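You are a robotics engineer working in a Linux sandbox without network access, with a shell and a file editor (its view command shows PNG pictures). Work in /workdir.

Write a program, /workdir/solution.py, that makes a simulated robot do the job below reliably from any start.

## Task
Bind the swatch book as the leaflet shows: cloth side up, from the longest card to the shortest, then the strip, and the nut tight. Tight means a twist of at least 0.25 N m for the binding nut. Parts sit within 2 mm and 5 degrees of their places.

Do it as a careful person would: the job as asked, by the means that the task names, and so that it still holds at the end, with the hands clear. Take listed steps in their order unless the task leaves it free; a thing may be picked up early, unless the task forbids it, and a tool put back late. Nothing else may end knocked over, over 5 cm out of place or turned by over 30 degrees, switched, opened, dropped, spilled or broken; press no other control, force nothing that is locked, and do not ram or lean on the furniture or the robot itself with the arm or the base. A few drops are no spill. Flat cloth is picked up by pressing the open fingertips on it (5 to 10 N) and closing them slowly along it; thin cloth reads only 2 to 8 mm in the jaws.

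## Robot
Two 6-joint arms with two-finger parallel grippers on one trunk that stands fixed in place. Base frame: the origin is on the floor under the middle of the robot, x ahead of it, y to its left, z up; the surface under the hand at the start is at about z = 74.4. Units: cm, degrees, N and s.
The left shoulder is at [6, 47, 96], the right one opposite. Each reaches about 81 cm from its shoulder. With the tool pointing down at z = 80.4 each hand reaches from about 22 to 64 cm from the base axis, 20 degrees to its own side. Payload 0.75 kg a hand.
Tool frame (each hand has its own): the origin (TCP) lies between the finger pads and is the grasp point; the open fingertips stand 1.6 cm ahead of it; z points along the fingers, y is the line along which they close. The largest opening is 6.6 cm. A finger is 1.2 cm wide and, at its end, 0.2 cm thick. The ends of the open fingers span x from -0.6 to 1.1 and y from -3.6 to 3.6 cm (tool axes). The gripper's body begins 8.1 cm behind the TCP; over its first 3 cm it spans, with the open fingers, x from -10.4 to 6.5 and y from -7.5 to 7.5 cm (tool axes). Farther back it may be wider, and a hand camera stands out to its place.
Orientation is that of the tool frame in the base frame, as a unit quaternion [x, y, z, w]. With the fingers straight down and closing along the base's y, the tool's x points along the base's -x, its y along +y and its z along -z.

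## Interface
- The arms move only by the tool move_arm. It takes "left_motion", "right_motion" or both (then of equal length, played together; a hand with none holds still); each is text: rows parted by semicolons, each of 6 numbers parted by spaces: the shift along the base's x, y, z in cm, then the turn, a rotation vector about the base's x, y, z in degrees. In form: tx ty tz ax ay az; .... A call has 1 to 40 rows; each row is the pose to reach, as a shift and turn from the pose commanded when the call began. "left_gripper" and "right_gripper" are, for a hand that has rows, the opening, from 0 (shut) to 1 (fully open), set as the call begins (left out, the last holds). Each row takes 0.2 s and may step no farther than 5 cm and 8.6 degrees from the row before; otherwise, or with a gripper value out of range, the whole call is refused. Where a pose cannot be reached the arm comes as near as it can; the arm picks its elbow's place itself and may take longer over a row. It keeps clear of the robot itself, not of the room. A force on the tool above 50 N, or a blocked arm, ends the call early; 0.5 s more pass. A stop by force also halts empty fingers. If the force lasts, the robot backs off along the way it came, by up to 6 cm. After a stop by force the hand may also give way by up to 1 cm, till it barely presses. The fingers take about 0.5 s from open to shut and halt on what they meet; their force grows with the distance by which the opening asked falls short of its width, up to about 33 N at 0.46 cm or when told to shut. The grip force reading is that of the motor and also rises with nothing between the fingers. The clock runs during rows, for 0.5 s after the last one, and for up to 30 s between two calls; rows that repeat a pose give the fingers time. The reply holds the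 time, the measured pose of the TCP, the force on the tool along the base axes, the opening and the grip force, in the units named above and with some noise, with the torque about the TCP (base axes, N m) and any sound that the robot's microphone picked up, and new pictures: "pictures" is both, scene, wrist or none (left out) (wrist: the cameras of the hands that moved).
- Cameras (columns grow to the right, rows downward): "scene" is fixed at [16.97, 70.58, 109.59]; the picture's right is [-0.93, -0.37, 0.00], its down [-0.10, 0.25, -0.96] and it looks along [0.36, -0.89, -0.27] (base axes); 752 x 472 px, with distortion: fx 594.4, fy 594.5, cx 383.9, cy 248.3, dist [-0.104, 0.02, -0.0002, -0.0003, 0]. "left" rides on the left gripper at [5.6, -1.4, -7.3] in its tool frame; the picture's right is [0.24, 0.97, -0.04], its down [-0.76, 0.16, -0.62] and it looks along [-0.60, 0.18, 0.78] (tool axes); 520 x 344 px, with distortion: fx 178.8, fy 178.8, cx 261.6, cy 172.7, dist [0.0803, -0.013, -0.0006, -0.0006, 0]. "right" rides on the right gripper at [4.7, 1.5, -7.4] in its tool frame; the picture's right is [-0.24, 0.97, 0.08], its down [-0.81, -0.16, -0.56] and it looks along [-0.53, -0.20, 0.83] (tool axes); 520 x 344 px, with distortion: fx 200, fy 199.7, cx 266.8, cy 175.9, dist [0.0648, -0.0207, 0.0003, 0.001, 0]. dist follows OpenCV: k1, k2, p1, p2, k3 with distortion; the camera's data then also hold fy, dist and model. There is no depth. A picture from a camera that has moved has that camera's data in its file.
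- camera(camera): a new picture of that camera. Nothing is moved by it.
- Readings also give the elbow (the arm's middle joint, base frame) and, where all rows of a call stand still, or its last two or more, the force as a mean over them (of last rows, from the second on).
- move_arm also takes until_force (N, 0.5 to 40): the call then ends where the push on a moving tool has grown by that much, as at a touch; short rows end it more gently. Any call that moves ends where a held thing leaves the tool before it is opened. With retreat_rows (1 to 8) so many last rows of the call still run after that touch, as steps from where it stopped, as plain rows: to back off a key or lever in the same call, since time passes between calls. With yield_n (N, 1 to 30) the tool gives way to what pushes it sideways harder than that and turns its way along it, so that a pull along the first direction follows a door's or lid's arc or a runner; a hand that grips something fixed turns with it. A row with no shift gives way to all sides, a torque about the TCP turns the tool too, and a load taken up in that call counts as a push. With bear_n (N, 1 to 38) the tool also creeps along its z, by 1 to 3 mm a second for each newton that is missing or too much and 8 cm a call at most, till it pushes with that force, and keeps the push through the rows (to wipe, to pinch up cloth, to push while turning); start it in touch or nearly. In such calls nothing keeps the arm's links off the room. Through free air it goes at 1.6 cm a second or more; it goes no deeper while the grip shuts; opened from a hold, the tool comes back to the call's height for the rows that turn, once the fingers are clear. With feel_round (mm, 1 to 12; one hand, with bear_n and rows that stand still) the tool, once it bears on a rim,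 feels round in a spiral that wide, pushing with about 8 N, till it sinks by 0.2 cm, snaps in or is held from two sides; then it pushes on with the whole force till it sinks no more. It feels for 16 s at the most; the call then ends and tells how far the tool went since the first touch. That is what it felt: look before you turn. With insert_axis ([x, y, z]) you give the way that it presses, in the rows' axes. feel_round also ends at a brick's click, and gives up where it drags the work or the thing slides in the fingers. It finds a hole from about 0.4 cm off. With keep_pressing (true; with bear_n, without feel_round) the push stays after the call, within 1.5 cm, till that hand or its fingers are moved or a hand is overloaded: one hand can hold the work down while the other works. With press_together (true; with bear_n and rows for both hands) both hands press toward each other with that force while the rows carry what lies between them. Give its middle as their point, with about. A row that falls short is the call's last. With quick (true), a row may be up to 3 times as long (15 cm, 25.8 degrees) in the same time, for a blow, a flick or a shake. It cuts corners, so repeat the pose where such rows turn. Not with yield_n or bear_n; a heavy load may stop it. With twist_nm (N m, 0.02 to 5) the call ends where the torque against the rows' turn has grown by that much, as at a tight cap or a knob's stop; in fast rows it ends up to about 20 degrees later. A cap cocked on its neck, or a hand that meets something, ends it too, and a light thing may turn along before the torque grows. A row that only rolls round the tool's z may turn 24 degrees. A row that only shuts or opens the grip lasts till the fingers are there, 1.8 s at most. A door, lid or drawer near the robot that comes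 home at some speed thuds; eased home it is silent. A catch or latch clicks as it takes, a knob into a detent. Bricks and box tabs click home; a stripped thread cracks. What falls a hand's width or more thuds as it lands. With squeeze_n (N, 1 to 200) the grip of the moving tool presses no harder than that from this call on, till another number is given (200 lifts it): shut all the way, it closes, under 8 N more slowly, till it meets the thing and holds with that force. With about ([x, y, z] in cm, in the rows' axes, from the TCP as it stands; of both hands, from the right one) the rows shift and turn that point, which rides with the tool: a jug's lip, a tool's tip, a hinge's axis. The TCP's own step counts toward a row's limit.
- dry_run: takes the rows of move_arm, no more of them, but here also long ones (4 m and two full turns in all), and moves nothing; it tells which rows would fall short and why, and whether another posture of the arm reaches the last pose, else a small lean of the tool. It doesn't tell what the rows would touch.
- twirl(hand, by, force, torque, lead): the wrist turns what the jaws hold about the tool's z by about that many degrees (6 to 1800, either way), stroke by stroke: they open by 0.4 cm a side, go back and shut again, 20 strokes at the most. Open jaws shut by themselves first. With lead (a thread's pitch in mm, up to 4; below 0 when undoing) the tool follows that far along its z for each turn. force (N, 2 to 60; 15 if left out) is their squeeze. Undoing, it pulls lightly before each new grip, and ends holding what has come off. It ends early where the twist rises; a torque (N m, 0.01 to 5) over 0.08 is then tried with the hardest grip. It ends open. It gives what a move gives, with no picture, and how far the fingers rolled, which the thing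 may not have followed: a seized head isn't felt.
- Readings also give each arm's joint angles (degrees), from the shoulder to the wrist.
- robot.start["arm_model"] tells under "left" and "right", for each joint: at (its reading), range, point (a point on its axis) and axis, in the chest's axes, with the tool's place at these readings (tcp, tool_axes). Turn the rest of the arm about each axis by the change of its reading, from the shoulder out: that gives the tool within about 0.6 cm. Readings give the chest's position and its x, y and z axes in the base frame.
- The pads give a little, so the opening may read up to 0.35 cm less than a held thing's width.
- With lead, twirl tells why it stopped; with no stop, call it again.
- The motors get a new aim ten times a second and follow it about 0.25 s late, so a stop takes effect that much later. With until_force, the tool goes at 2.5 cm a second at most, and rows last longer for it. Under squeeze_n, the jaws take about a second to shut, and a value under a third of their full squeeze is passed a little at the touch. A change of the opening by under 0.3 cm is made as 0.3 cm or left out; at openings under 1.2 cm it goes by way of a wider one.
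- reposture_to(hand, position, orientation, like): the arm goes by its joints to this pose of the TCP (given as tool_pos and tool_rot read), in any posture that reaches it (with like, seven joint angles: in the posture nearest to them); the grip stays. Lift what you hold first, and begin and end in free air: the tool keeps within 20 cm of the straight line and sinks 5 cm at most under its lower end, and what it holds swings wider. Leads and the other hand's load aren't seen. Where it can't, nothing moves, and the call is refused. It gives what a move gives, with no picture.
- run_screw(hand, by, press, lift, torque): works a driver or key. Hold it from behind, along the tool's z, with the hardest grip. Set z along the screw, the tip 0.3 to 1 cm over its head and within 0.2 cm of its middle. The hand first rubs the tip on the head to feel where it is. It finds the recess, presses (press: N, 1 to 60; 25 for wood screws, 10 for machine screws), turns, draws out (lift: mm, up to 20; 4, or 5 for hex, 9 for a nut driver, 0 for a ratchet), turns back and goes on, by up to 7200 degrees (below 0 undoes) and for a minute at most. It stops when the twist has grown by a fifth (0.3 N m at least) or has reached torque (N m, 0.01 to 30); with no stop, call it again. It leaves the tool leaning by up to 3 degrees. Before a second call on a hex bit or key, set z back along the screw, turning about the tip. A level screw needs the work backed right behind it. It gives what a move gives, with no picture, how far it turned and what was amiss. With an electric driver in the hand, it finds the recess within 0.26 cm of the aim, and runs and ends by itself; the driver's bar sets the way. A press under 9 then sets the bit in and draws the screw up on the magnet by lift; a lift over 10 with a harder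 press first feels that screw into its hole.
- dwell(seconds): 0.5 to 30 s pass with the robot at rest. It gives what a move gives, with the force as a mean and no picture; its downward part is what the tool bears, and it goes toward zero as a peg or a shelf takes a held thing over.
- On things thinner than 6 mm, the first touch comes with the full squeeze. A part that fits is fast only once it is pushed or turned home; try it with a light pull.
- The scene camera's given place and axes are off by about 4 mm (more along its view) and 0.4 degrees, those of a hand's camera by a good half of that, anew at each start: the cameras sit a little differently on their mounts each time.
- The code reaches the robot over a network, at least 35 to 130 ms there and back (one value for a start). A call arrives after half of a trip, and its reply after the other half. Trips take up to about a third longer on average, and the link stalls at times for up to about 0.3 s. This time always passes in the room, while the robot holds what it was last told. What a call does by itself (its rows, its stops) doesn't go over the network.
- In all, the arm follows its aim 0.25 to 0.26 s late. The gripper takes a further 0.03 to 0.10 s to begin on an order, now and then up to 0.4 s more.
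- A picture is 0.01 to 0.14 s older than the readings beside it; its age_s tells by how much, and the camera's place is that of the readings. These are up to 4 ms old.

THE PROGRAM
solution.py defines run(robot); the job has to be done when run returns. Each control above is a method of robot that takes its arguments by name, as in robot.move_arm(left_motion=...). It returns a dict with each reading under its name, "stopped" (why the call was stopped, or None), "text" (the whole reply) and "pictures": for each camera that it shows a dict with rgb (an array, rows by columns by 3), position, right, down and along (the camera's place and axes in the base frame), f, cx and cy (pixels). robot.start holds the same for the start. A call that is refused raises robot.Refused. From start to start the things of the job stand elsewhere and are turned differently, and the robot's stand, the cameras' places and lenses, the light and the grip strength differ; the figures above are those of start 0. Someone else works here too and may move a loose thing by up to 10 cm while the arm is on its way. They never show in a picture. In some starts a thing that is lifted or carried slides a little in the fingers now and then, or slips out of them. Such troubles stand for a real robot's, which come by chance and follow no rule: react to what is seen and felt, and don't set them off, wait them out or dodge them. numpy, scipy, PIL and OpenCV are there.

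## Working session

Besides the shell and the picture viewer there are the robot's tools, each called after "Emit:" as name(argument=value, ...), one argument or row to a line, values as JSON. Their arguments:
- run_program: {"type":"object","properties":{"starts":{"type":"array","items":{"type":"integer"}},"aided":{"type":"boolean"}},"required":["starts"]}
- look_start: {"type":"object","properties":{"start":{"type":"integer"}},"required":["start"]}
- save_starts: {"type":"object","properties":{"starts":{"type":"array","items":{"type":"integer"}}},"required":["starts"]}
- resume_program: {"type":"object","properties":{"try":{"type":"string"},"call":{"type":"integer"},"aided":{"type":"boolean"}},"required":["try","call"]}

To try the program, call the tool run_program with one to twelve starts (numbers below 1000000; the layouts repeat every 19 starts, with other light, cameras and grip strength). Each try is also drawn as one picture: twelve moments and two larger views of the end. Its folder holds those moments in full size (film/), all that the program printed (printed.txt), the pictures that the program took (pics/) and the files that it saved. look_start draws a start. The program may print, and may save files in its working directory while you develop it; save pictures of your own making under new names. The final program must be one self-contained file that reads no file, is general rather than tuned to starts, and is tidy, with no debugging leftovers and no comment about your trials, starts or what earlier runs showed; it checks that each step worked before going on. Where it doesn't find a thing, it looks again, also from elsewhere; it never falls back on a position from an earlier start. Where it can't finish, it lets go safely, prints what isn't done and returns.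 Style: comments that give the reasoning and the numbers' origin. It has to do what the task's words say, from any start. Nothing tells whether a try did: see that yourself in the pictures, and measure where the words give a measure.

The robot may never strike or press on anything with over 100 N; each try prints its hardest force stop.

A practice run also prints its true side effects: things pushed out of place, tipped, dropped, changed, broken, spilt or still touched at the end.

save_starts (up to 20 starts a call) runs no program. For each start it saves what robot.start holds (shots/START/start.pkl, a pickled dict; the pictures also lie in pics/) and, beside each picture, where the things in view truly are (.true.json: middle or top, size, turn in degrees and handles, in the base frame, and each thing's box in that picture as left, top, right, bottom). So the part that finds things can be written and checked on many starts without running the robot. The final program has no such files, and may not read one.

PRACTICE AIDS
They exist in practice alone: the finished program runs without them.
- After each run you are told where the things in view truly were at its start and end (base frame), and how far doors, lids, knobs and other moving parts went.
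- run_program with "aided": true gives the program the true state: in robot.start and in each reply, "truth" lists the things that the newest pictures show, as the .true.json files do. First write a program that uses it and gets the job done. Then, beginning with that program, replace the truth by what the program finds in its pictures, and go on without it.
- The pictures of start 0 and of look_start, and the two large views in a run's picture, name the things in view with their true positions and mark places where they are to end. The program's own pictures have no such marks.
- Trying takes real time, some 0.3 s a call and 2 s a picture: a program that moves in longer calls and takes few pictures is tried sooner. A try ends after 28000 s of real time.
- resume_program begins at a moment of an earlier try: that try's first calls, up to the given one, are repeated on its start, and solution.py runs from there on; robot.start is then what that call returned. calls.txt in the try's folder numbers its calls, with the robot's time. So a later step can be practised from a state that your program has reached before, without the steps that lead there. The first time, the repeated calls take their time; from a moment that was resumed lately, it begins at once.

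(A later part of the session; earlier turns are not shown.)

View /workdir/v/sc0.png

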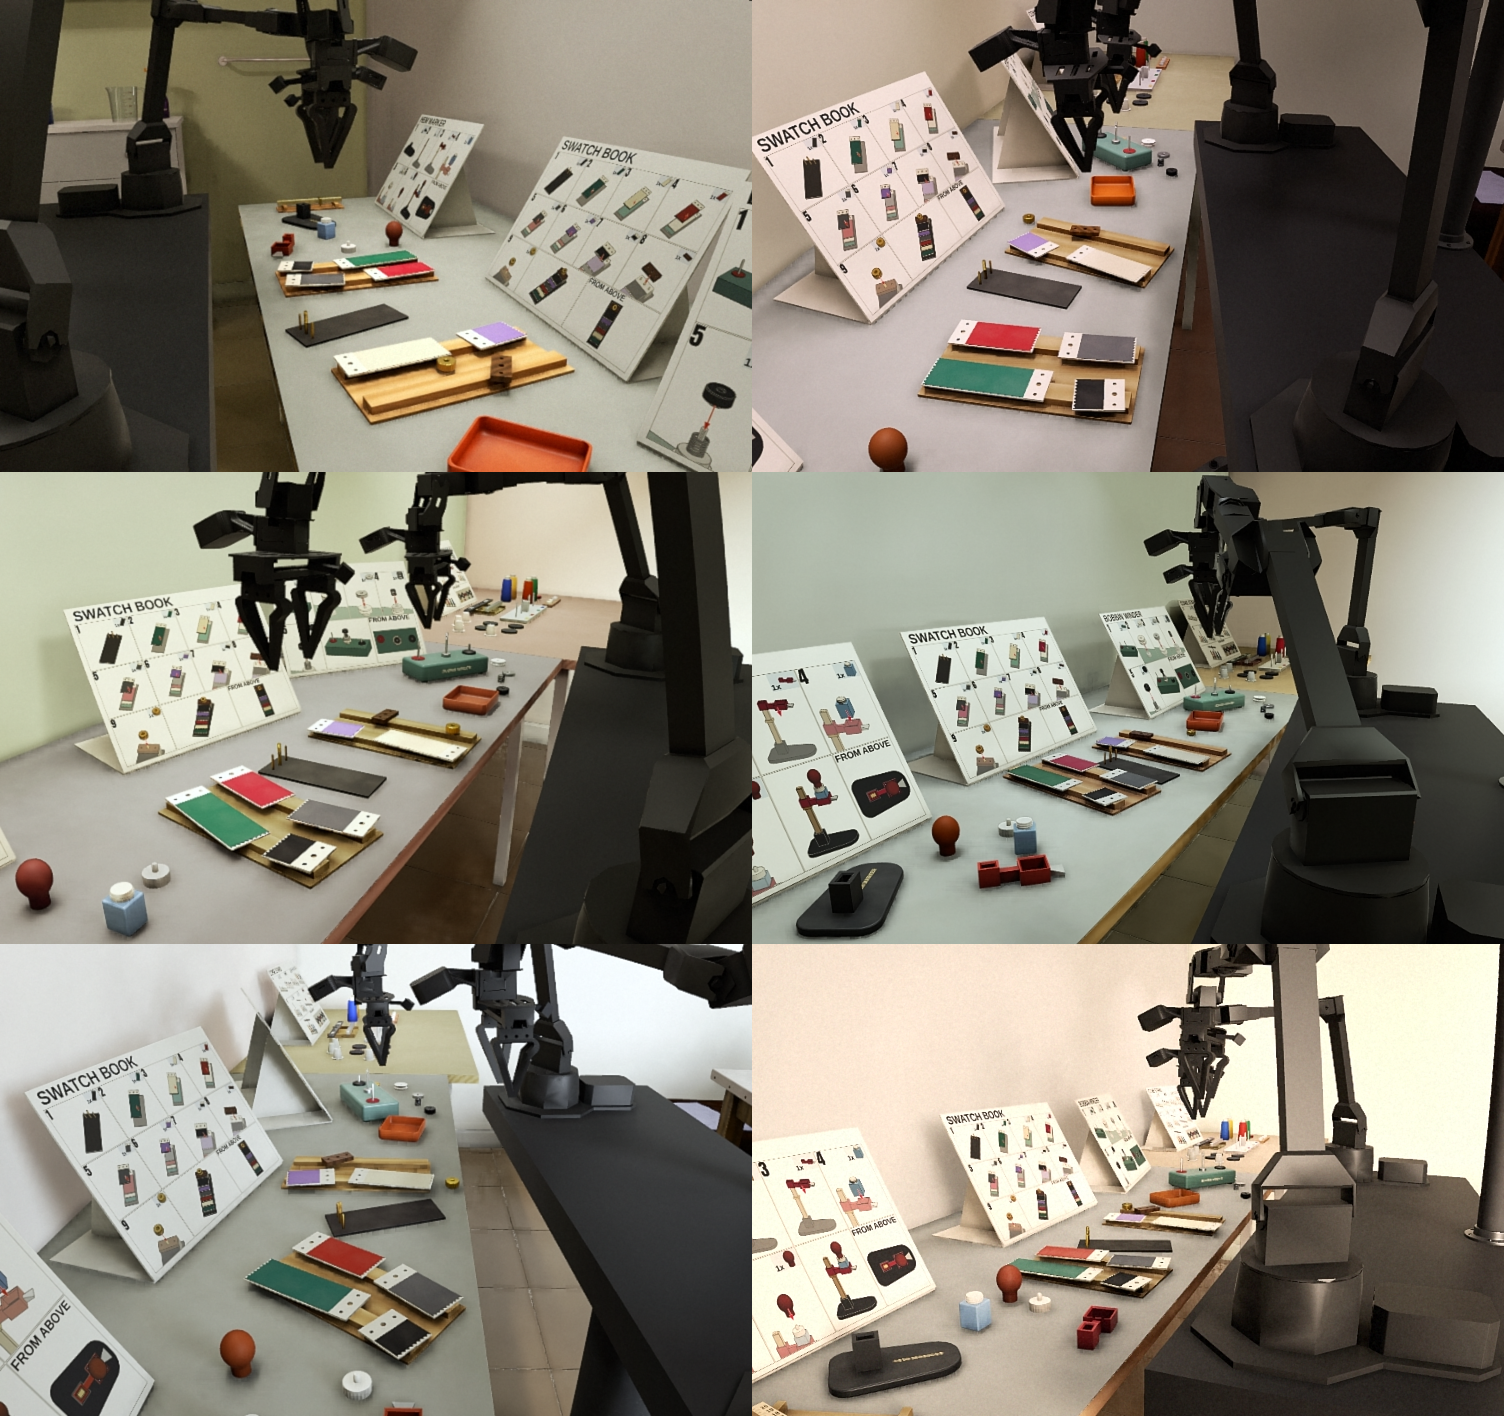

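View /workdir/v/sc1.png

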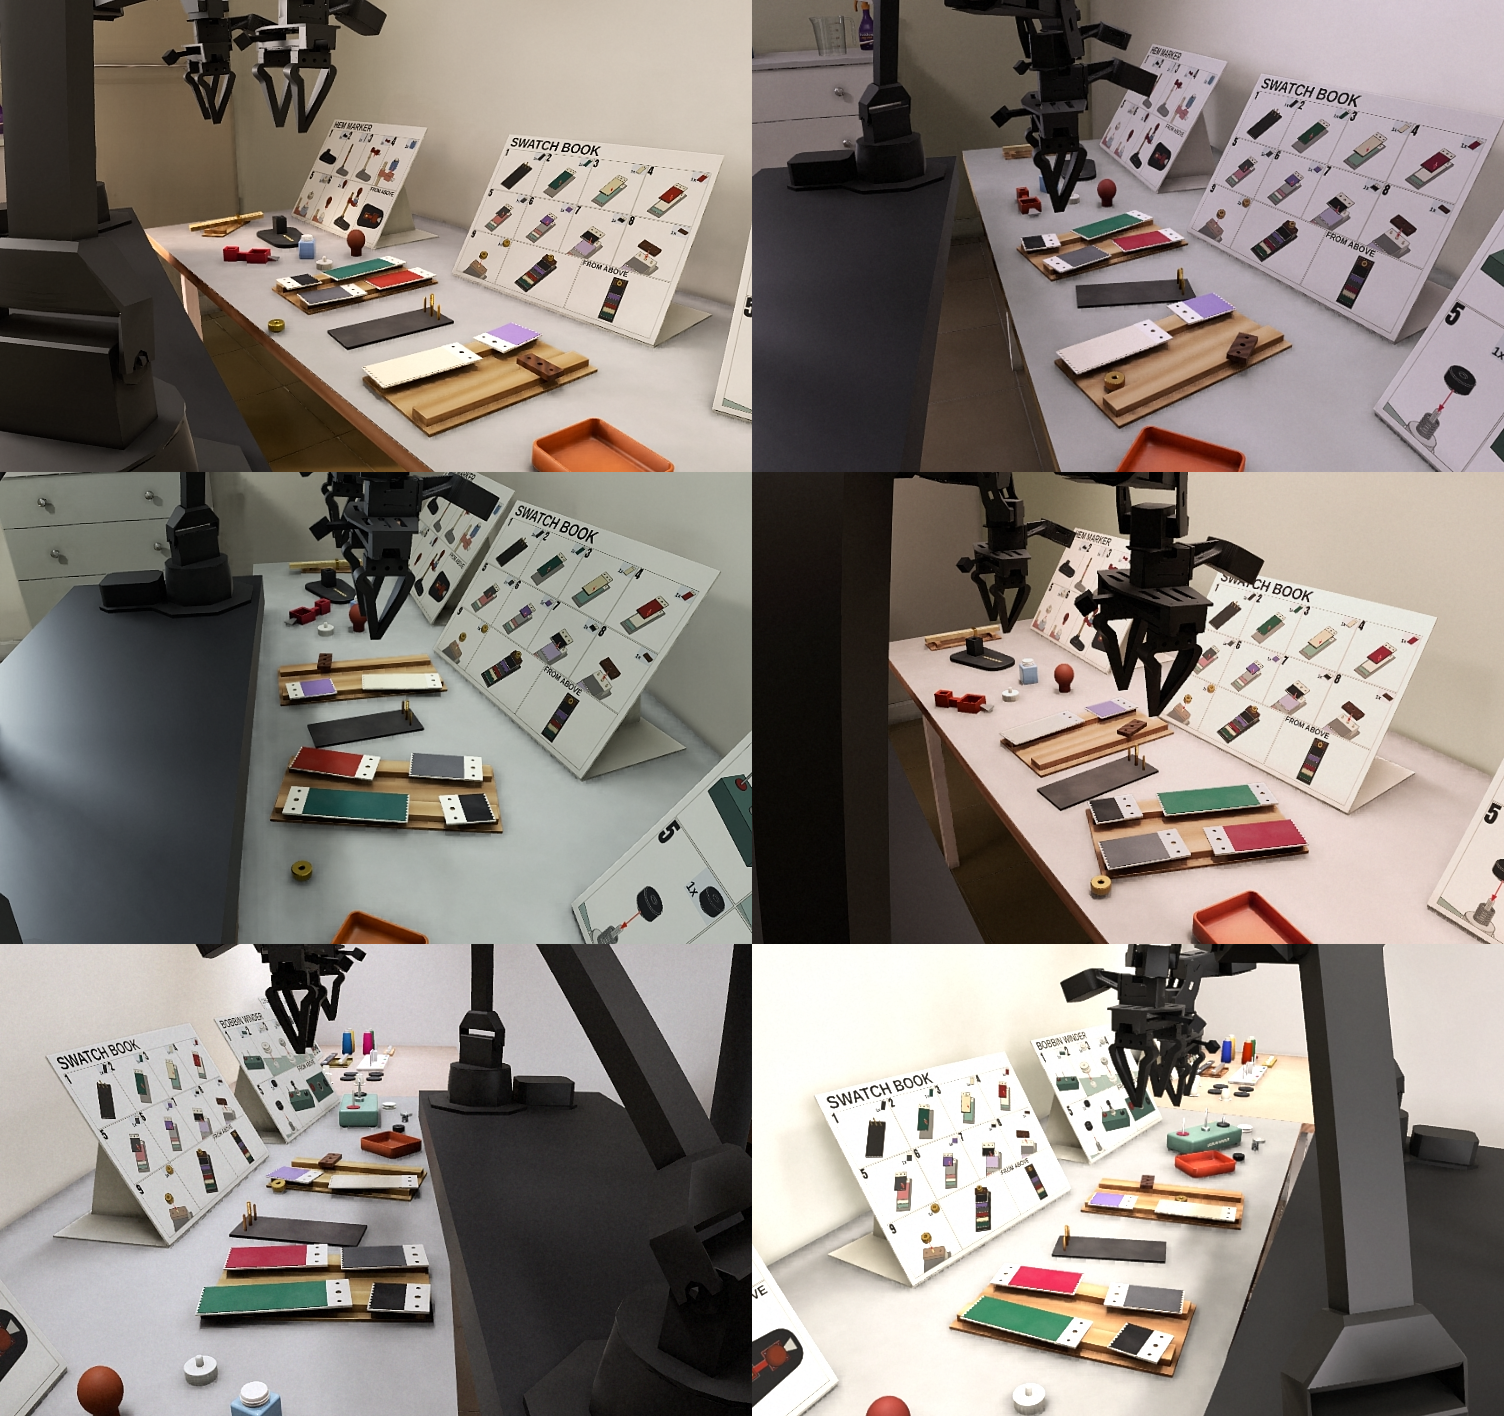

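View /workdir/v/sc2.png

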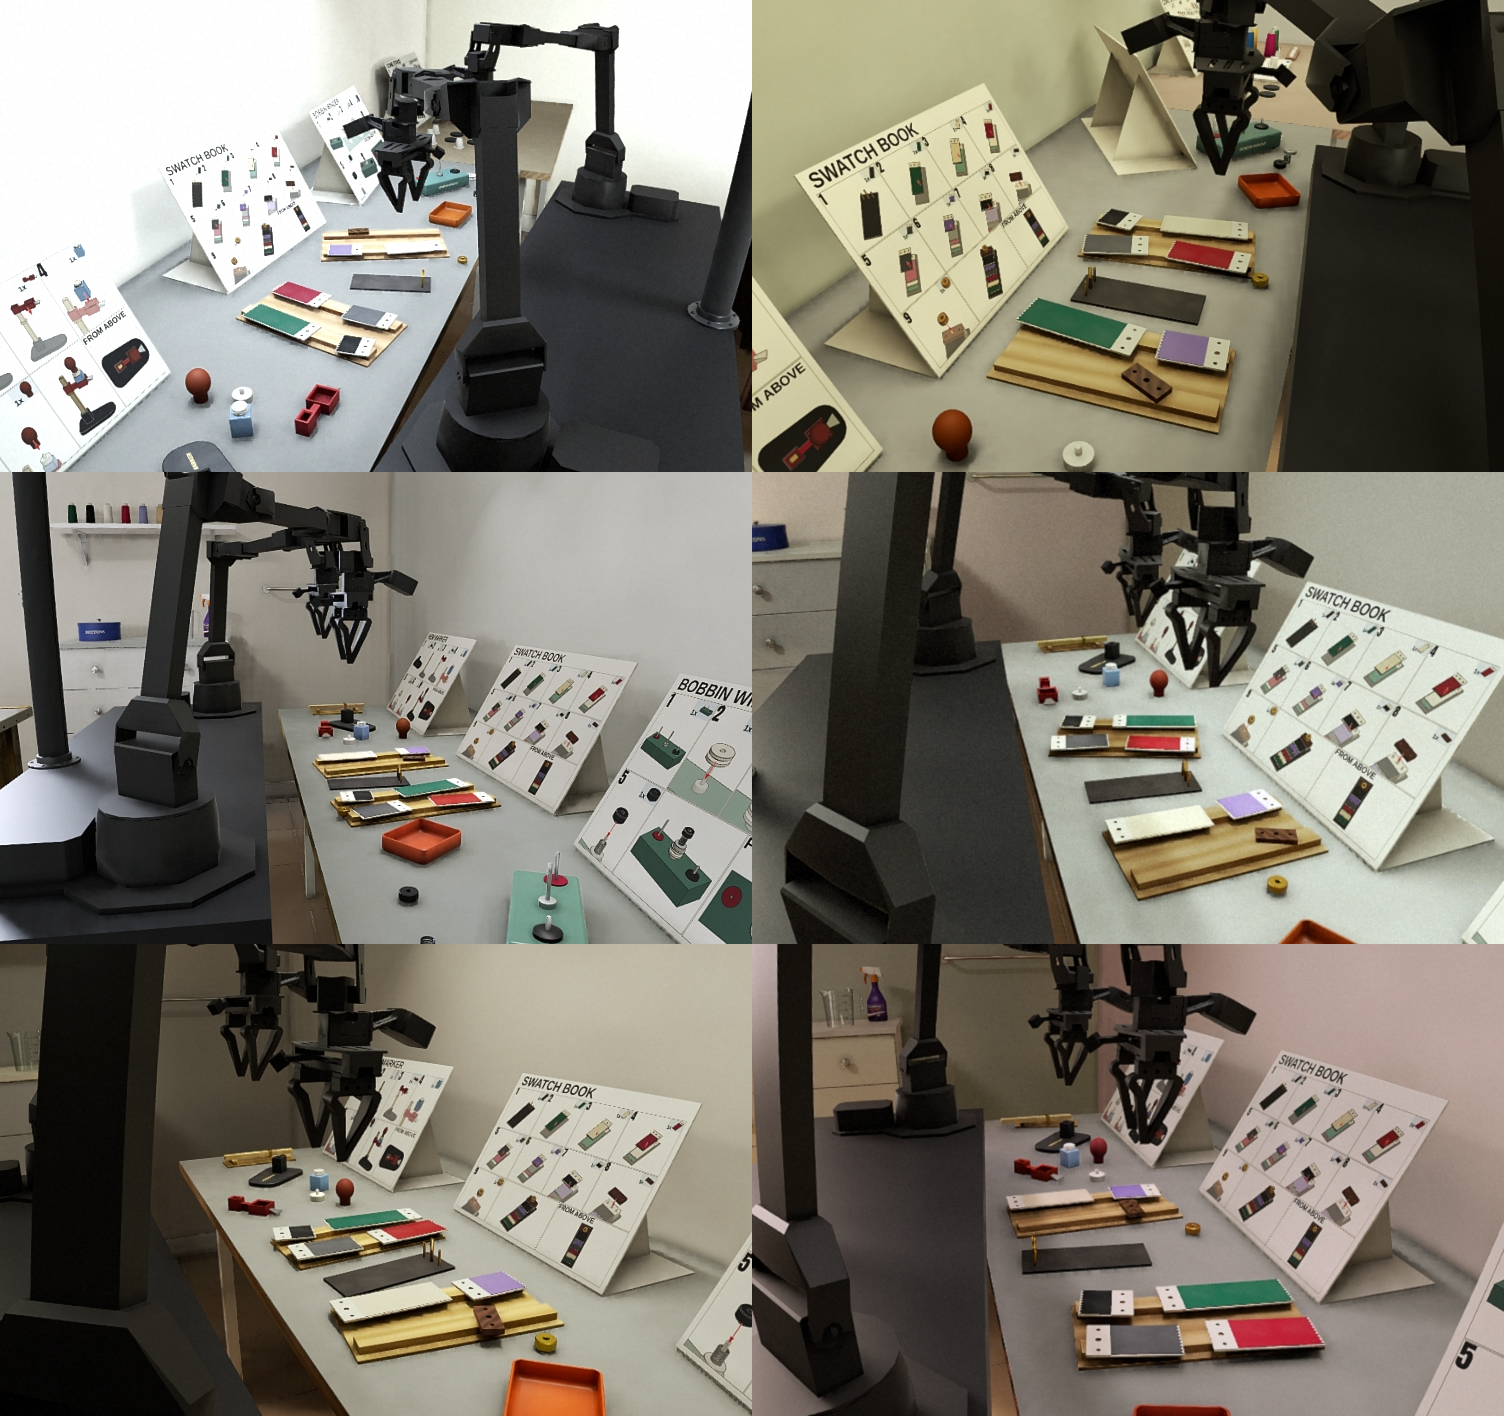

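```bash
cd /workdir && python3 -c "
from PIL import Image
W=Image.new('RGB',(520*3,344*4))
for i,s in enumerate([1,3,6,8,11,16]):
    for j,c in enumerate(['left','right']):
        W.paste(Image.open(f'shots/{s}/pics/000_{c}.png'),((i%3)*520,((i//3)*2+j)*344))
W.save('v/a.png')
"
python3 -c "
import pickle, numpy as np
from scipy.spatial.transform import Rotation as R
np.set_printoptions(precision=2,suppress=True)
for s in range(19):
    d=pickle.load(open(f'/workdir/shots/{s}/start.pkl','rb'))
    for h in ['left','right']:
        p=d['pictures'][h]; Rt=R.from_quat(d[h+'_tool_rot']).as_matrix()
        print(s,h,Rt.T@(p['position']-d[h+'_tool_pos']),Rt.T@p['right'],Rt.T@p['along'],p['f'],p['dist'], d[h+'_gripper_width'])
"
```

```text
0 left [ 5.55 -1.44 -7.31] [ 0.24  0.97 -0.04] [-0.6   0.18  0.78] 178.8 [ 0.08 -0.01 -0.   -0.    0.  ] 6.6
0 right [ 4.62  1.53 -7.54] [-0.24  0.97  0.08] [-0.53 -0.2   0.83] 200.0 [ 0.06 -0.02  0.    0.    0.  ] 6.6
1 left [ 5.11 -1.31 -7.04] [ 0.2   0.98 -0.03] [-0.56  0.13  0.82] 201.0 [ 0.07 -0.03 -0.   -0.    0.  ] 6.6
1 right [ 5.11  1.37 -7.31] [-0.36  0.93 -0.01] [-0.59 -0.22  0.78] 203.7 [ 0.07 -0.02  0.   -0.    0.  ] 6.6
2 left [ 4.42 -1.5  -7.  ] [ 0.22  0.98 -0.02] [-0.63  0.15  0.76] 191.8 [ 0.09 -0.03 -0.    0.    0.  ] 6.6
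2 right [ 5.42  0.9  -7.26] [-0.19  0.98  0.07] [-0.51 -0.16  0.85] 181.7 [ 0.06 -0.    0.    0.    0.  ] 6.6
3 left [ 4.46 -1.54 -7.11] [0.28 0.96 0.08] [-0.55  0.09  0.83] 190.0 [ 0.1  -0.04 -0.    0.    0.  ] 6.6
3 right [ 4.86  1.63 -7.38] [-0.31  0.95  0.01] [-0.6  -0.21  0.77] 201.3 [ 0.1  -0.03  0.    0.    0.  ] 6.6
4 left [ 5.   -1.73 -7.18] [ 0.27  0.96 -0.05] [-0.53  0.19  0.83] 192.6 [ 0.1  -0.03 -0.    0.    0.  ] 6.59
4 right [ 5.32  0.97 -7.6 ] [-0.29  0.96  0.05] [-0.52 -0.2   0.83] 179.4 [ 0.1  -0.03 -0.   -0.    0.  ] 6.59
5 left [ 5.18 -1.39 -6.89] [0.36 0.93 0.02] [-0.56  0.2   0.8 ] 170.0 [ 0.08 -0.01  0.   -0.    0.  ] 6.6
5 right [ 5.57  1.26 -7.56] [-0.28  0.96  0.02] [-0.52 -0.16  0.84] 171.2 [ 0.1  -0.03 -0.    0.    0.  ] 6.6
6 left [ 4.77 -1.72 -7.14] [0.35 0.94 0.04] [-0.57  0.18  0.8 ] 192.2 [ 0.07 -0.02  0.    0.    0.  ] 6.61
6 right [ 5.41  0.94 -7.5 ] [-0.32  0.95  0.  ] [-0.52 -0.18  0.84] 173.9 [ 0.08 -0.02  0.   -0.    0.  ] 6.61
7 left [ 5.28 -1.87 -7.37] [ 0.19  0.98 -0.06] [-0.55  0.15  0.82] 171.5 [ 0.05 -0.01 -0.    0.    0.  ] 6.6
7 right [ 5.03  0.94 -7.29] [-0.34  0.94 -0.06] [-0.58 -0.16  0.8 ] 191.9 [ 0.1  -0.04  0.   -0.    0.  ] 6.6
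8 left [ 4.71 -1.09 -7.03] [0.32 0.95 0.02] [-0.55  0.17  0.82] 171.4 [ 0.05 -0.    0.   -0.    0.  ] 6.61
8 right [ 5.    1.29 -7.02] [-0.24  0.97  0.07] [-0.52 -0.19  0.83] 170.9 [ 0.1  -0.03  0.   -0.    0.  ] 6.61
9 left [ 5.51 -1.3  -7.23] [0.3  0.95 0.08] [-0.62  0.13  0.77] 184.9 [ 0.07 -0.02 -0.   -0.    0.  ] 6.59
9 right [ 4.61  1.48 -7.59] [-0.34  0.94 -0.04] [-0.62 -0.19  0.77] 188.0 [0.07 0.   0.   0.   0.  ] 6.59
10 left [ 4.71 -0.94 -7.1 ] [ 0.23  0.97 -0.  ] [-0.61  0.15  0.78] 172.0 [ 0.07 -0.02 -0.   -0.    0.  ] 6.6
10 right [ 4.81  1.46 -7.6 ] [-0.21  0.98  0.05] [-0.53 -0.16  0.83] 187.8 [ 0.08 -0.01  0.    0.    0.  ] 6.6
11 left [ 4.71 -1.87 -7.03] [ 0.25  0.97 -0.04] [-0.51  0.17  0.84] 204.8 [ 0.06 -0.03 -0.    0.    0.  ] 6.59
11 right [ 4.71  1.33 -7.33] [-0.22  0.97  0.08] [-0.58 -0.2   0.79] 193.8 [ 0.09 -0.02 -0.    0.    0.  ] 6.59
12 left [ 4.91 -1.86 -6.95] [0.35 0.94 0.03] [-0.6   0.2   0.78] 201.6 [ 0.1  -0.04  0.   -0.    0.  ] 6.61
12 right [ 5.05  1.52 -7.53] [-0.25  0.96  0.08] [-0.58 -0.22  0.79] 180.4 [ 0.09 -0.03 -0.   -0.    0.  ] 6.61
13 left [ 4.54 -1.72 -6.93] [ 0.23  0.97 -0.04] [-0.54  0.16  0.83] 170.8 [ 0.1  -0.02  0.   -0.    0.  ] 6.6
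13 right [ 5.11  1.92 -7.6 ] [-0.23  0.97  0.08] [-0.63 -0.21  0.75] 203.8 [ 0.08 -0.04 -0.   -0.    0.  ] 6.6
14 left [ 5.17 -2.01 -7.07] [ 0.26  0.96 -0.08] [-0.58  0.22  0.78] 166.9 [ 0.1  -0.03  0.    0.    0.  ] 6.59
14 right [ 5.3   1.65 -7.57] [-0.24  0.97  0.03] [-0.62 -0.18  0.76] 180.3 [ 0.1  -0.03  0.   -0.    0.  ] 6.59
15 left [ 5.13 -1.45 -6.9 ] [0.36 0.93 0.02] [-0.6   0.22  0.77] 184.9 [ 0.1  -0.02  0.    0.    0.  ] 6.6
15 right [ 4.92  1.99 -7.27] [-0.26  0.96  0.02] [-0.53 -0.16  0.84] 201.5 [ 0.1  -0.04  0.   -0.    0.  ] 6.6
16 left [ 5.22 -0.96 -7.09] [0.16 0.99 0.01] [-0.6   0.09  0.8 ] 196.5 [ 0.09 -0.01  0.    0.    0.  ] 6.6
16 right [ 5.18  1.67 -7.64] [-0.21  0.97  0.11] [-0.57 -0.21  0.8 ] 199.6 [ 0.05 -0.01  0.   -0.    0.  ] 6.6
17 left [ 4.98 -1.78 -7.36] [ 0.21  0.98 -0.07] [-0.51  0.17  0.84] 183.8 [ 0.1  -0.03  0.   -0.    0.  ] 6.6
17 right [ 5.3   1.54 -7.35] [-0.18  0.98  0.  ] [-0.52 -0.1   0.85] 171.3 [ 0.07 -0.02 -0.   -0.    0.  ] 6.6
18 left [ 5.26 -1.75 -7.09] [0.34 0.94 0.02] [-0.6   0.2   0.77] 190.4 [ 0.1  -0.04  0.   -0.    0.  ] 6.59
18 right [ 4.76  1.32 -7.36] [-0.22  0.98 -0.01] [-0.65 -0.13  0.75] 183.7 [ 0.1  -0.03  0.    0.    0.  ] 6.59
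```

View /workdir/v/a.png

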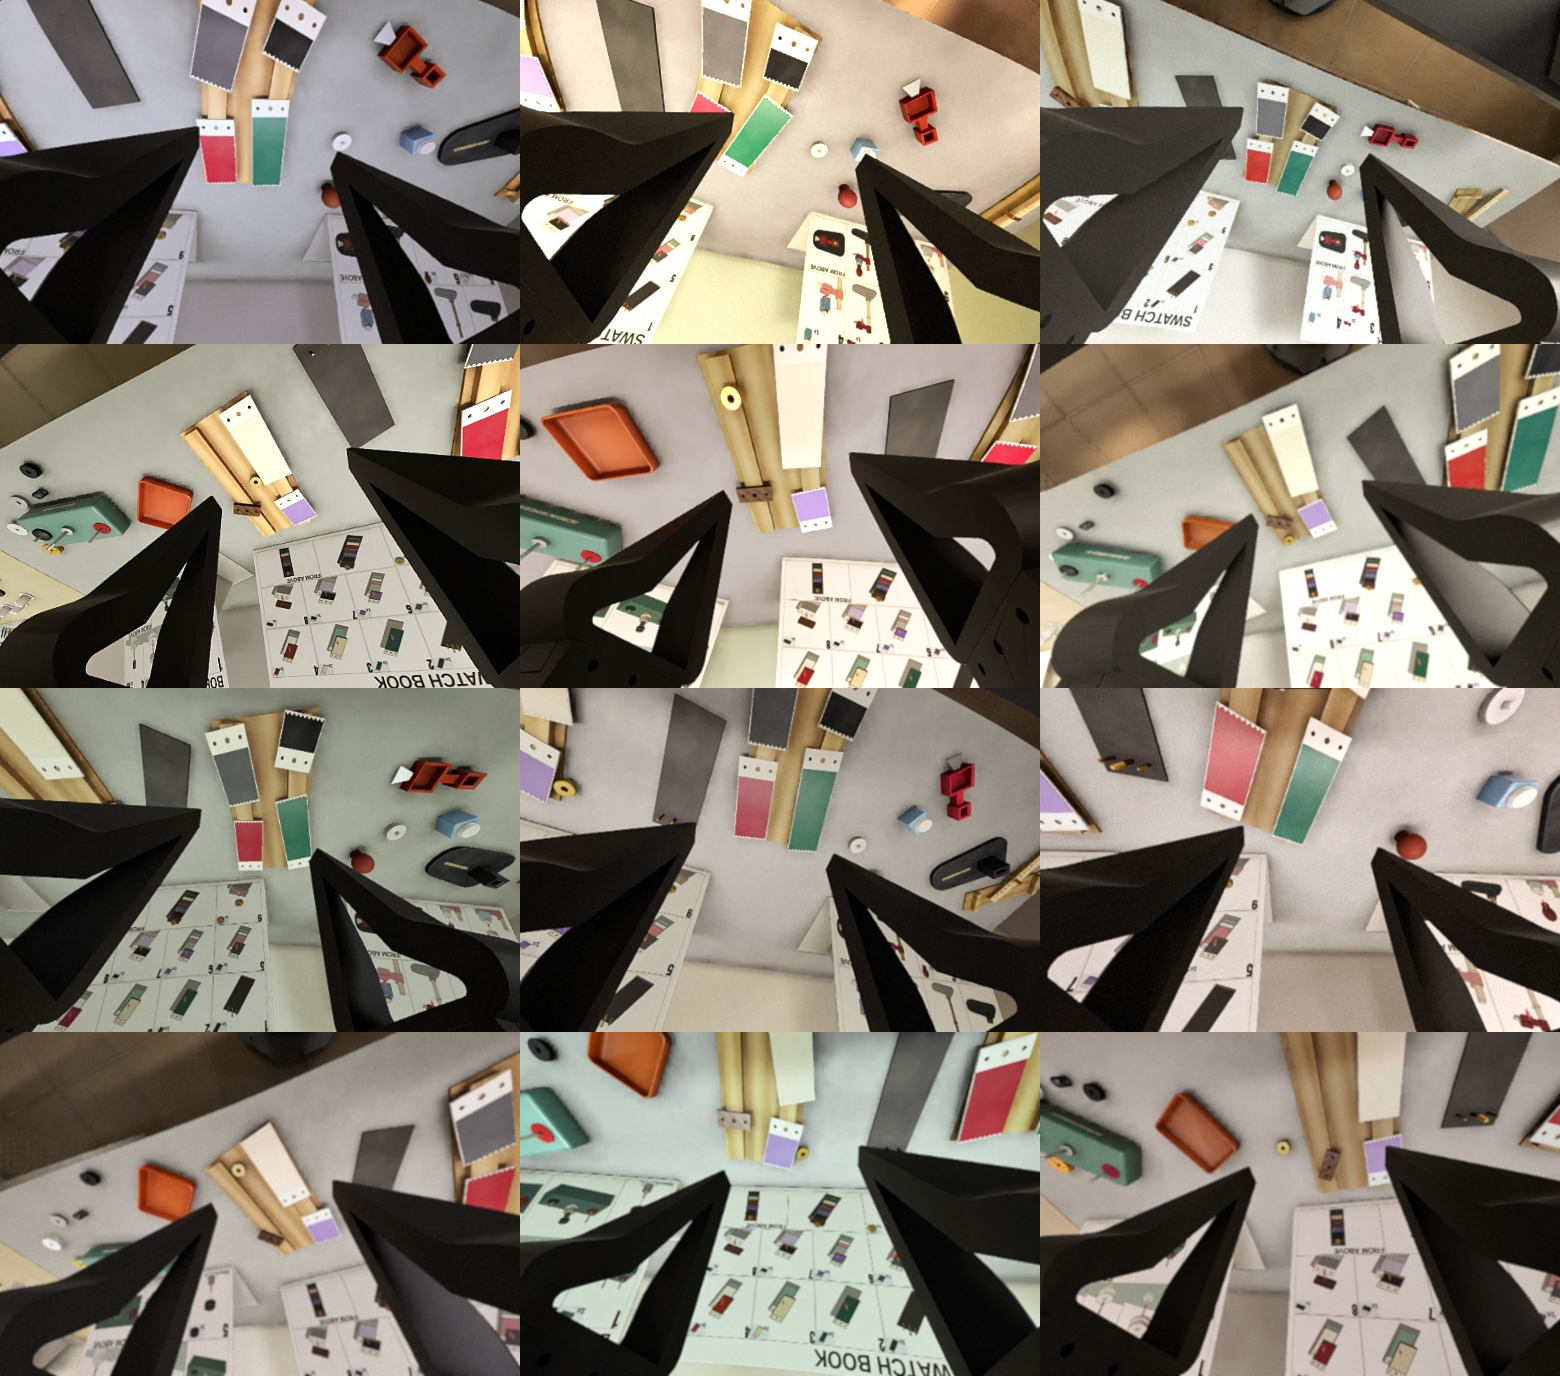

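```bash
cd /workdir && mkdir -p dev && cat > dev/rec.py <<'EOF'
# ---- dev recorder (not part of the final program)
import pickle as _pk
class Rec:
    def __init__(s, robot):
        s._r = robot; s.log = [('start', {}, robot.start)]; s.start = robot.start; s.Refused = robot.Refused
    def __getattr__(s, name):
        f = getattr(s._r, name)
        def g(**kw):
            r = f(**kw)
            s.log.append((name, kw, r))
            return r
        return g
    def save(s):
        with open('log.pkl', 'wb') as fh: _pk.dump(s.log, fh)
_run0 = run
def run(robot):
    rec = Rec(robot)
    globals()['REC'] = rec
    try:
        _run0(rec)
    except Exception:
        import traceback; print(traceback.format_exc())
    finally:
        rec.save()
EOF
cat > dev/base0.py <<'EOF'
import numpy as np
from scipy.spatial.transform import Rotation as Rot
np.set_printoptions(precision=2, suppress=True, linewidth=200)
DOWN = np.diag([-1., 1., -1.])
def ori(yaw, lean=0.):
    # lean>0: fingers point away along -tool x (wrist goes to the camera side)
    return Rot.from_euler('z', yaw, degrees=True).as_matrix() @ DOWN @ Rot.from_euler('y', -lean, degrees=True).as_matrix()
class B:
    def __init__(s, robot):
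        s.robot = robot; s.r = robot.start
    def pose(s, h):
        return np.array(s.r[h+'_tool_pos']), Rot.from_quat(s.r[h+'_tool_rot']).as_matrix()
    def rel(s, h, d, rv=(0,0,0), step=3., hold=0, **kw):
        d = np.array(d, float); rv = np.array(rv, float)
        n = int(max(1, np.ceil(np.linalg.norm(d)/step), np.ceil(np.linalg.norm(rv)/8)))
        rows = [np.r_[d, rv]*(i+1)/n for i in range(n)]; rows += [rows[-1]]*hold
        if 'grip' in kw: kw[h+'_gripper'] = kw.pop('grip')
        s.r = s.robot.move_arm(**{h+'_motion': '; '.join(' '.join('%.3f' % v for v in r) for r in rows)}, **kw)
        if s.r['stopped']: print('stopped', s.r['stopped'])
        return s.r
    def go(s, h, p, R, it=1, **kw):
        for i in range(it):
            p0, R0 = s.pose(h)
            s.rel(h, np.array(p)-p0, Rot.from_matrix(R@R0.T).as_rotvec(degrees=True), **kw)
            p0, R0 = s.pose(h)
            print(' go', h, np.array(p), 'err', p0-p, Rot.from_matrix(R0@R.T).as_rotvec(degrees=True), 'F', s.r[h+'_force'], 'q', s.r[h+'_joint angles'])
EOF
cat > dev/e1.py <<'EOF'
def run(robot):
    b = B(robot)
    print(robot.start.keys()); print(robot.start.get('truth'))
    print(robot.dry_run(right_motion='20 19 -20 0 0 0')['text'])
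    b.go('left', [25, 30, 100], ori(0))
    for p, yaw, lean in [([42,-8,92],0,0), ([50,-6,86],0,20), ([53,-2,82],0,35), ([53,-2,79],0,50), ([53,-5,80],45,45),([44,-20,81],0,0),([48,-20,79],0,0),([41,-11.3,79],0,0),([41,-11.3,81],90,0),([41,-11.3,81],170,0),([41,-11.3,81],90,0),([45.9,-27.9,79],0,0)]:
        b.go('right', p, ori(yaw, lean), it=3)
        r = robot.camera(camera='right')
    print(r.keys()); print(r['text']); print(b.r['text'])
EOF
cat dev/base0.py dev/e1.py dev/rec.py > solution.py
```

```text
(no output)
```

Emit:
run_program(
  starts=[0],
  aided=true,
)

```text
start 0: the program ran to its end; ended at 46 s after 50 calls; force stops 0; side effects: none; picture: runs/002_start0/film.png
truly, at the start (base frame, cm): swatch book back middle [48.1, -1.4, 76.6], turned -94.0 degrees; green satin swatch middle [55.0, -11.3, 76.3], turned -87.0 degrees; cream cotton swatch middle [43.7, 16.6, 76.3], turned 85.0 degrees; red satin swatch middle [57.8, -19.5, 76.3], turned 102.0 degrees; grey wool swatch middle [43.6, -19.8, 76.3], turned -87.0 degrees; purple lining swatch middle [58.8, 16.5, 76.3], turned -73.0 degrees; black crepe swatch middle [41.1, -11.3, 76.3], turned 97.0 degrees; binding strip middle [55.3, 7.7, 76.5], turned -88.0 degrees; binding nut middle [45.9, -27.9, 75.1], turned -15.0 degrees; card rest middle [50.6, -15.6, 75.3], turned -87.0 degrees; card rest middle [50.0, 11.9, 75.3], turned -88.0 degrees; orange tray middle [56.3, -37.5, 75.7], turned -29.0 degrees
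truly, at the end (base frame, cm): swatch book back middle [48.1, -1.4, 76.6], turned -94.0 degrees; green satin swatch middle [55.0, -11.3, 76.3], turned -87.0 degrees; cream cotton swatch middle [43.7, 16.6, 76.3], turned 85.0 degrees; red satin swatch middle [57.8, -19.5, 76.3], turned 102.0 degrees; grey wool swatch middle [43.6, -19.8, 76.3], turned -87.0 degrees; purple lining swatch middle [58.8, 16.5, 76.3], turned -73.0 degrees; black crepe swatch middle [41.1, -11.3, 76.3], turned 97.0 degrees; binding strip middle [55.3, 7.7, 76.5], turned -88.0 degrees; binding nut middle [45.9, -27.9, 75.1], turned -15.0 degrees; card rest middle [50.6, -15.6, 75.3], turned -87.0 degrees; orange tray middle [56.3, -37.5, 75.7], turned -29.0 degrees; nozzle slider middle [39.9, 43.7, 75.8], turned -78.0 degrees; bobbin winder middle [60.3, -58.5, 79.6], turned -122.0 degrees; jar lid middle [52.8, 33.7, 75.6], turned -106.0 degrees; chalk jar middle [48.2, 48.1, 76.9], turned -133.0 degrees; puffer bulb middle [53.6, 43.9, 77.4], turned -92.0 degrees
, 0.0, 79.2, 0.4, 59.3, 45.5]
 go right [ 41.  -11.3  81. ] err [-0.67 -0.2  -1.35] [-0.89  3.    0.  ] F [-0.5, -1.4, -5.6] q [45.4, 41.5, 0.0, 78.4, 1.7, 63.0, -45.5]
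 go right [ 41.  -11.3  81. ] err [0.23 0.06 0.23] [0.08 0.08 0.32] F [5.1, 3.2, -3.7] q [45.4, 39.7, 0.0, 78.4, 0.2, 62.0, -45.1]
 go right [ 41.  -11.3  81. ] err [0.25 0.26 0.29] [ 0.41 -0.24  0.32] F [10.9, 9.4, -4.0] q [45.5, 39.6, 0.0, 78.4, 0.1, 61.6, -44.9]
 go right [ 41.  -11.3  81. ] err [-0.56  0.25  0.6 ] [ 0.67  2.36 -0.33] F [-6.5, -5.6, 0.8] q [45.3, 39.3, 0.0, 78.4, 2.5, 63.5, -125.5]
 go right [ 41.  -11.3  81. ] err [0.35 0.25 0.45] [ 0.89 -0.31  0.48] F [2.9, 2.3, 1.8] q [45.3, 39.3, 0.0, 78.6, 0.3, 61.2, -125.4]
 go right [ 41.  -11.3  81. ] err [ 0.32 -0.14  0.22] [-0.04 -0.46 -0.33] F [2.2, 0.7, 1.8] q [45.3, 39.3, 0.0, 79.2, -0.4, 61.2, -124.2]
 go right [ 41.  -11.3  81. ] err [-0.03 -0.29 -0.14] [-0.89  0.08  0.4 ] F [-3.1, -4.4, 2.4] q [45.6, 39.6, 0.0, 79.2, -0.6, 61.9, -44.5]
 go right [ 41.  -11.3  81. ] err [-0.02 -0.06 -0.17] [-0.4  -0.08 -0.4 ] F [1.7, 0.8, 1.8] q [45.7, 39.7, 0.0, 79.2, -0.4, 61.3, -43.8]
 go right [ 41.  -11.3  81. ] err [-0.11  0.03 -0.18] [-0.08  0.24 -0.32] F [-2.3, -3.5, 1.3] q [45.7, 39.7, 0.0, 79.2, 0.1, 61.4, -44.1]
 go right [ 45.9 -27.9  79. ] err [-0.23  0.38 -0.34] [-1.72  1.03  0.92] F [10.6, 5.2, -3.8] q [26.6, 33.7, 0.0, 95.7, -1.3, 52.3, 26.5]
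 go right [ 45.9 -27.9  79. ] err [-0.08  0.03  0.04] [-0.46 -0.23 -0.46] F [8.1, 5.6, -4.5] q [25.8, 32.4, 0.0, 97.3, -0.5, 50.4, 26.5]
 go right [ 45.9 -27.9  79. ] err [-0.1   0.05  0.  ] [ 0.23 -0.23 -0.23] F [7.9, 5.7, -3.4] q [25.6, 32.2, 0.0, 97.7, 0.2, 49.8, 25.6]
dict_keys(['stopped', 'text', 'taken', 'truth', 'pictures'])
taken
clock: 45.5
left_tool_pos: [24.89, 29.87, 100.81]
left_tool_rot: [0.0, 1.0, -0.005, -0.001]
left_force: [3.7, -5.6, 2.3]
left_wrist_torque: [0.13, 0.04, 0.09]
left_gripper_width: 6.6
left_finger_force: 0.1
left_joint angles: [41.8, -18.9, 0.0, 119.5, 0.5, 79.1, 41.7]
left_elbow: [2.99, 49.71, 126.31]
right_tool_pos: [45.8, -27.85, 79.0]
right_tool_rot: [0.002, 1.0, 0.002, 0.002]
right_force: [7.9, 5.7, -3.4]
right_wrist_torque: [-0.1, 0.07, -0.05]
right_gripper_width: 6.6
right_finger_force: 0.0
right_joint angles: [25.6, 32.2, 0.0, 97.7, 0.2, 49.8, 25.6]
right_elbow: [25.0, -37.9, 118.19]
right joints allow a turn about the tool's z of: [150.0, -200.0]
chest position: [-0.01, 0.0, 95.99]
chest axes: [[1.0, 0.0, 0.0], [0.0, 1.0, 0.0], [0.0, 0.0, 1.0]]
```

```bash
cd /workdir && ls runs/002_start0 runs/002_start0/pics | head -70; grep -v '^\[{' runs/002_start0/printed.txt | cut -c1-250 | head -32; cat > dev/mont.py <<'EOF'
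import sys, glob
from PIL import Image, ImageDraw
def mont(files, out, cols=3, scale=1.0):
    ims=[Image.open(f).convert('RGB') if isinstance(f,str) else Image.fromarray(f) for f in files]
    ims=[i.resize((int(i.width*scale),int(i.height*scale)),Image.LANCZOS) for i in ims]
    w=max(i.width for i in ims);h=max(i.height for i in ims)
    W=Image.new('RGB',(w*cols,h*((len(ims)+cols-1)//cols)))
    for k,i in enumerate(ims):
        if isinstance(files[k],str): ImageDraw.Draw(i).text((3,i.height-14),files[k].split('/')[-1],fill=(255,255,0))
        W.paste(i,((k%cols)*w,(k//cols)*h))
    W.save(out)
if __name__=='__main__':
    mont(sys.argv[4:],sys.argv[1],int(sys.argv[2]),float(sys.argv[3]))
EOF
python3 dev/mont.py v/a.png 3 1 runs/002_start0/pics/*right.png
```

```text
runs/002_start0:
calls.txt
film
film.png
log.pkl
pics
printed.txt
solution.py

runs/002_start0/pics:
000_left.json
000_left.png
000_right.json
000_right.png
000_scene.json
000_scene.png
007_right.json
007_right.png
011_right.json
011_right.png
016_right.json
016_right.png
020_right.json
020_right.png
025_right.json
025_right.png
030_right.json
030_right.png
034_right.json
034_right.png
039_right.json
039_right.png
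043_right.json
043_right.png
048_right.json
048_right.png
053_right.json
053_right.png
058_right.json
058_right.png
dict_keys(['stopped', 'text', 'clock', 'left_tool_pos', 'left_tool_rot', 'left_force', 'left_wrist_torque', 'left_gripper_width', 'left_finger_force', 'left_joint angles', 'left_elbow', 'right_tool_pos', 'right_tool_rot', 'right_force', 'right_wrist_
right hand would fall short: row 1 (row 1: the arm is stretched; short by 11.1 cm and 0.0 degrees; no clear posture reaches the last pose from here)
 go left [ 25  30 100] err [-0.06 -0.18  0.84] [-0.46  0.11  0.11] F [4.3, -5.1, 2.3] q [41.8, -18.8, 0.0, 119.3, 0.5, 79.2, 41.8]
 go right [42 -8 92] err [ 0.05 -0.42 -0.3 ] [-0.34  0.23  0.11] F [-8.9, -11.9, -2.1] q [47.0, 38.2, 0.0, 59.8, -0.1, 82.4, 46.9]
 go right [42 -8 92] err [-0.02  0.07 -0.16] [ 0.   -0.23  0.  ] F [-5.3, -5.8, -1.8] q [47.4, 38.5, 0.0, 59.1, -0.1, 82.3, 47.3]
 go right [42 -8 92] err [-0.1   0.03  0.01] [-0.23 -0.11  0.  ] F [-8.0, -10.1, -2.5] q [47.4, 38.5, 0.0, 58.8, -0.2, 82.9, 47.4]
 go right [50 -6 86] err [-0.37 -0.29 -0.3 ] [0.11 0.77 0.02] F [-9.7, -12.2, 0.0] q [47.7, 47.0, 0.0, 57.5, -15.7, 63.1, 53.2]
 go right [50 -6 86] err [0.18 0.06 0.11] [ 0.36 -0.28 -0.05] F [-11.0, -12.7, -0.5] q [47.7, 47.7, 0.0, 55.8, -16.4, 63.3, 53.4]
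 go right [50 -6 86] err [0.06 0.07 0.09] [-0.27 -0.39  0.19] F [-8.6, -10.2, 0.7] q [47.9, 47.7, 0.0, 55.7, -16.9, 63.7, 53.4]
 go right [53 -2 82] err [-0.13  0.04 -0.16] [-0.47  0.7   0.33] F [-11.1, -13.6, 2.9] q [51.7, 58.4, 0.0, 47.6, -32.5, 56.0, 65.5]
 go right [53 -2 82] err [0.22 0.29 0.07] [ 0.33 -0.38  0.1 ] F [2.7, 2.6, 1.5] q [51.7, 58.5, 0.0, 47.4, -33.4, 55.0, 66.6]
 go right [53 -2 82] err [-0.13 -0.11 -0.9 ] [-0.29  0.2   0.15] F [7.0, 8.1, -3.3] q [51.7, 58.5, 0.0, 49.1, -33.6, 54.4, 67.2]
 go right [53 -2 79] err [-0.01 -0.23  0.2 ] [0.06 0.1  0.15] F [6.4, 8.5, -2.8] q [54.6, 58.2, 0.0, 61.0, -61.0, 45.3, 93.8]
 go right [53 -2 79] err [ 0.11 -0.26  0.4 ] [-0.1  -0.16 -0.05] F [-6.6, -10.2, 1.2] q [54.6, 58.2, 0.0, 60.8, -61.2, 45.7, 93.8]
 go right [53 -2 79] err [ 0.14 -0.07  0.36] [ 0.1  -0.41  0.05] F [-7.3, -12.5, 5.0] q [54.7, 58.6, 0.0, 60.2, -61.2, 45.7, 93.8]
 go right [53 -5 80] err [-0.38  0.52 -1.27] [-0.44  1.53  0.67] F [8.6, 6.9, -7.3] q [41.3, 47.1, 0.0, 81.9, 25.3, 8.3, -27.7]
 go right [53 -5 80] err [-0.2   0.14  0.06] [ 0.35  0.67 -0.34] F [9.6, 6.2, -6.9] q [41.0, 45.1, 0.0, 83.4, 24.4, 7.5, -26.4]
 go right [53 -5 80] err [-0.07  0.06  0.13] [ 0.42 -0.13 -0.07] F [8.5, 5.6, -6.5] q [40.9, 45.1, 0.0, 83.7, 27.0, 6.7, -29.6]
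 go right [ 44 -20  81] err [ 0.08 -0.15  0.33] [-1.72 -0.8   0.69] F [3.5, 2.5, -4.9] q [36.0, 33.7, 0.0, 89.4, -2.1, 57.4, 36.4]
 go right [ 44 -20  81] err [0.11 0.14 0.33] [ 0.   -0.11 -0.57] F [7.6, 6.5, -4.1] q [35.5, 33.7, 0.0, 89.4, 0.0, 56.9, 36.1]
 go right [ 44 -20  81] err [0.09 0.17 0.32] [ 0.34  0.   -0.11] F [5.6, 5.4, -2.3] q [35.4, 33.7, 0.0, 89.4, 0.3, 56.8, 35.3]
 go right [ 48 -20  79] err [-0.29 -0.22  0.6 ] [ 0.23 -0.34  0.  ] F [-9.5, -5.4, 1.7] q [32.7, 40.0, 0.0, 81.4, 0.1, 58.4, 32.6]
 go right [ 48 -20  79] err [ 0.16  0.04 -0.02] [0. 0. 0.] F [-10.2, -6.1, 2.0] q [32.7, 41.7, 0.0, 79.4, 0.0, 59.0, 32.6]
 go right [ 48 -20  79] err [ 0.24  0.08 -0.03] [ 0.11 -0.11  0.  ] F [2.4, 1.6, 0.5] q [32.7, 41.7, 0.0, 79.3, 0.0, 58.8, 32.6]
 go right [ 41.  -11.3  79. ] err [-0.06 -0.55 -0.42] [-0.57  0.11  0.34] F [-4.3, -4.6, -0.8] q [45.3, 41.5, 0.0, 80.7, -0.3, 58.3, 45.1]
 go right [ 41.  -11.3  79. ] err [ 0.28 -0.1   0.15] [-0.11 -0.23 -0.34] F [-6.5, -7.8, 0.7] q [45.3, 41.5, 0.0, 79.4, -0.2, 59.1, 45.7]
 go right [ 41.  -11.3  79. ] err [0.15 0.06 0.23] [ 0.34  0.23 -0.34] F [-8.5, -8.9, 1.4] q [45.3, 41.5, 0.0, 79.2, 0.4, 59.3, 45.5]
 go right [ 41.  -11.3  81. ] err [-0.67 -0.2  -1.35] [-0.89  3.    0.  ] F [-0.5, -1.4, -5.6] q [45.4, 41.5, 0.0, 78.4, 1.7, 63.0, -45.5]
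 go right [ 41.  -11.3  81. ] err [0.23 0.06 0.23] [0.08 0.08 0.32] F [5.1, 3.2, -3.7] q [45.4, 39.7, 0.0, 78.4, 0.2, 62.0, -45.1]
 go right [ 41.  -11.3  81. ] err [0.25 0.26 0.29] [ 0.41 -0.24  0.32] F [10.9, 9.4, -4.0] q [45.5, 39.6, 0.0, 78.4, 0.1, 61.6, -44.9]
 go right [ 41.  -11.3  81. ] err [-0.56  0.25  0.6 ] [ 0.67  2.36 -0.33] F [-6.5, -5.6, 0.8] q [45.3, 39.3, 0.0, 78.4, 2.5, 63.5, -125.5]
 go right [ 41.  -11.3  81. ] err [0.35 0.25 0.45] [ 0.89 -0.31  0.48] F [2.9, 2.3, 1.8] q [45.3, 39.3, 0.0, 78.6, 0.3, 61.2, -125.4]
```

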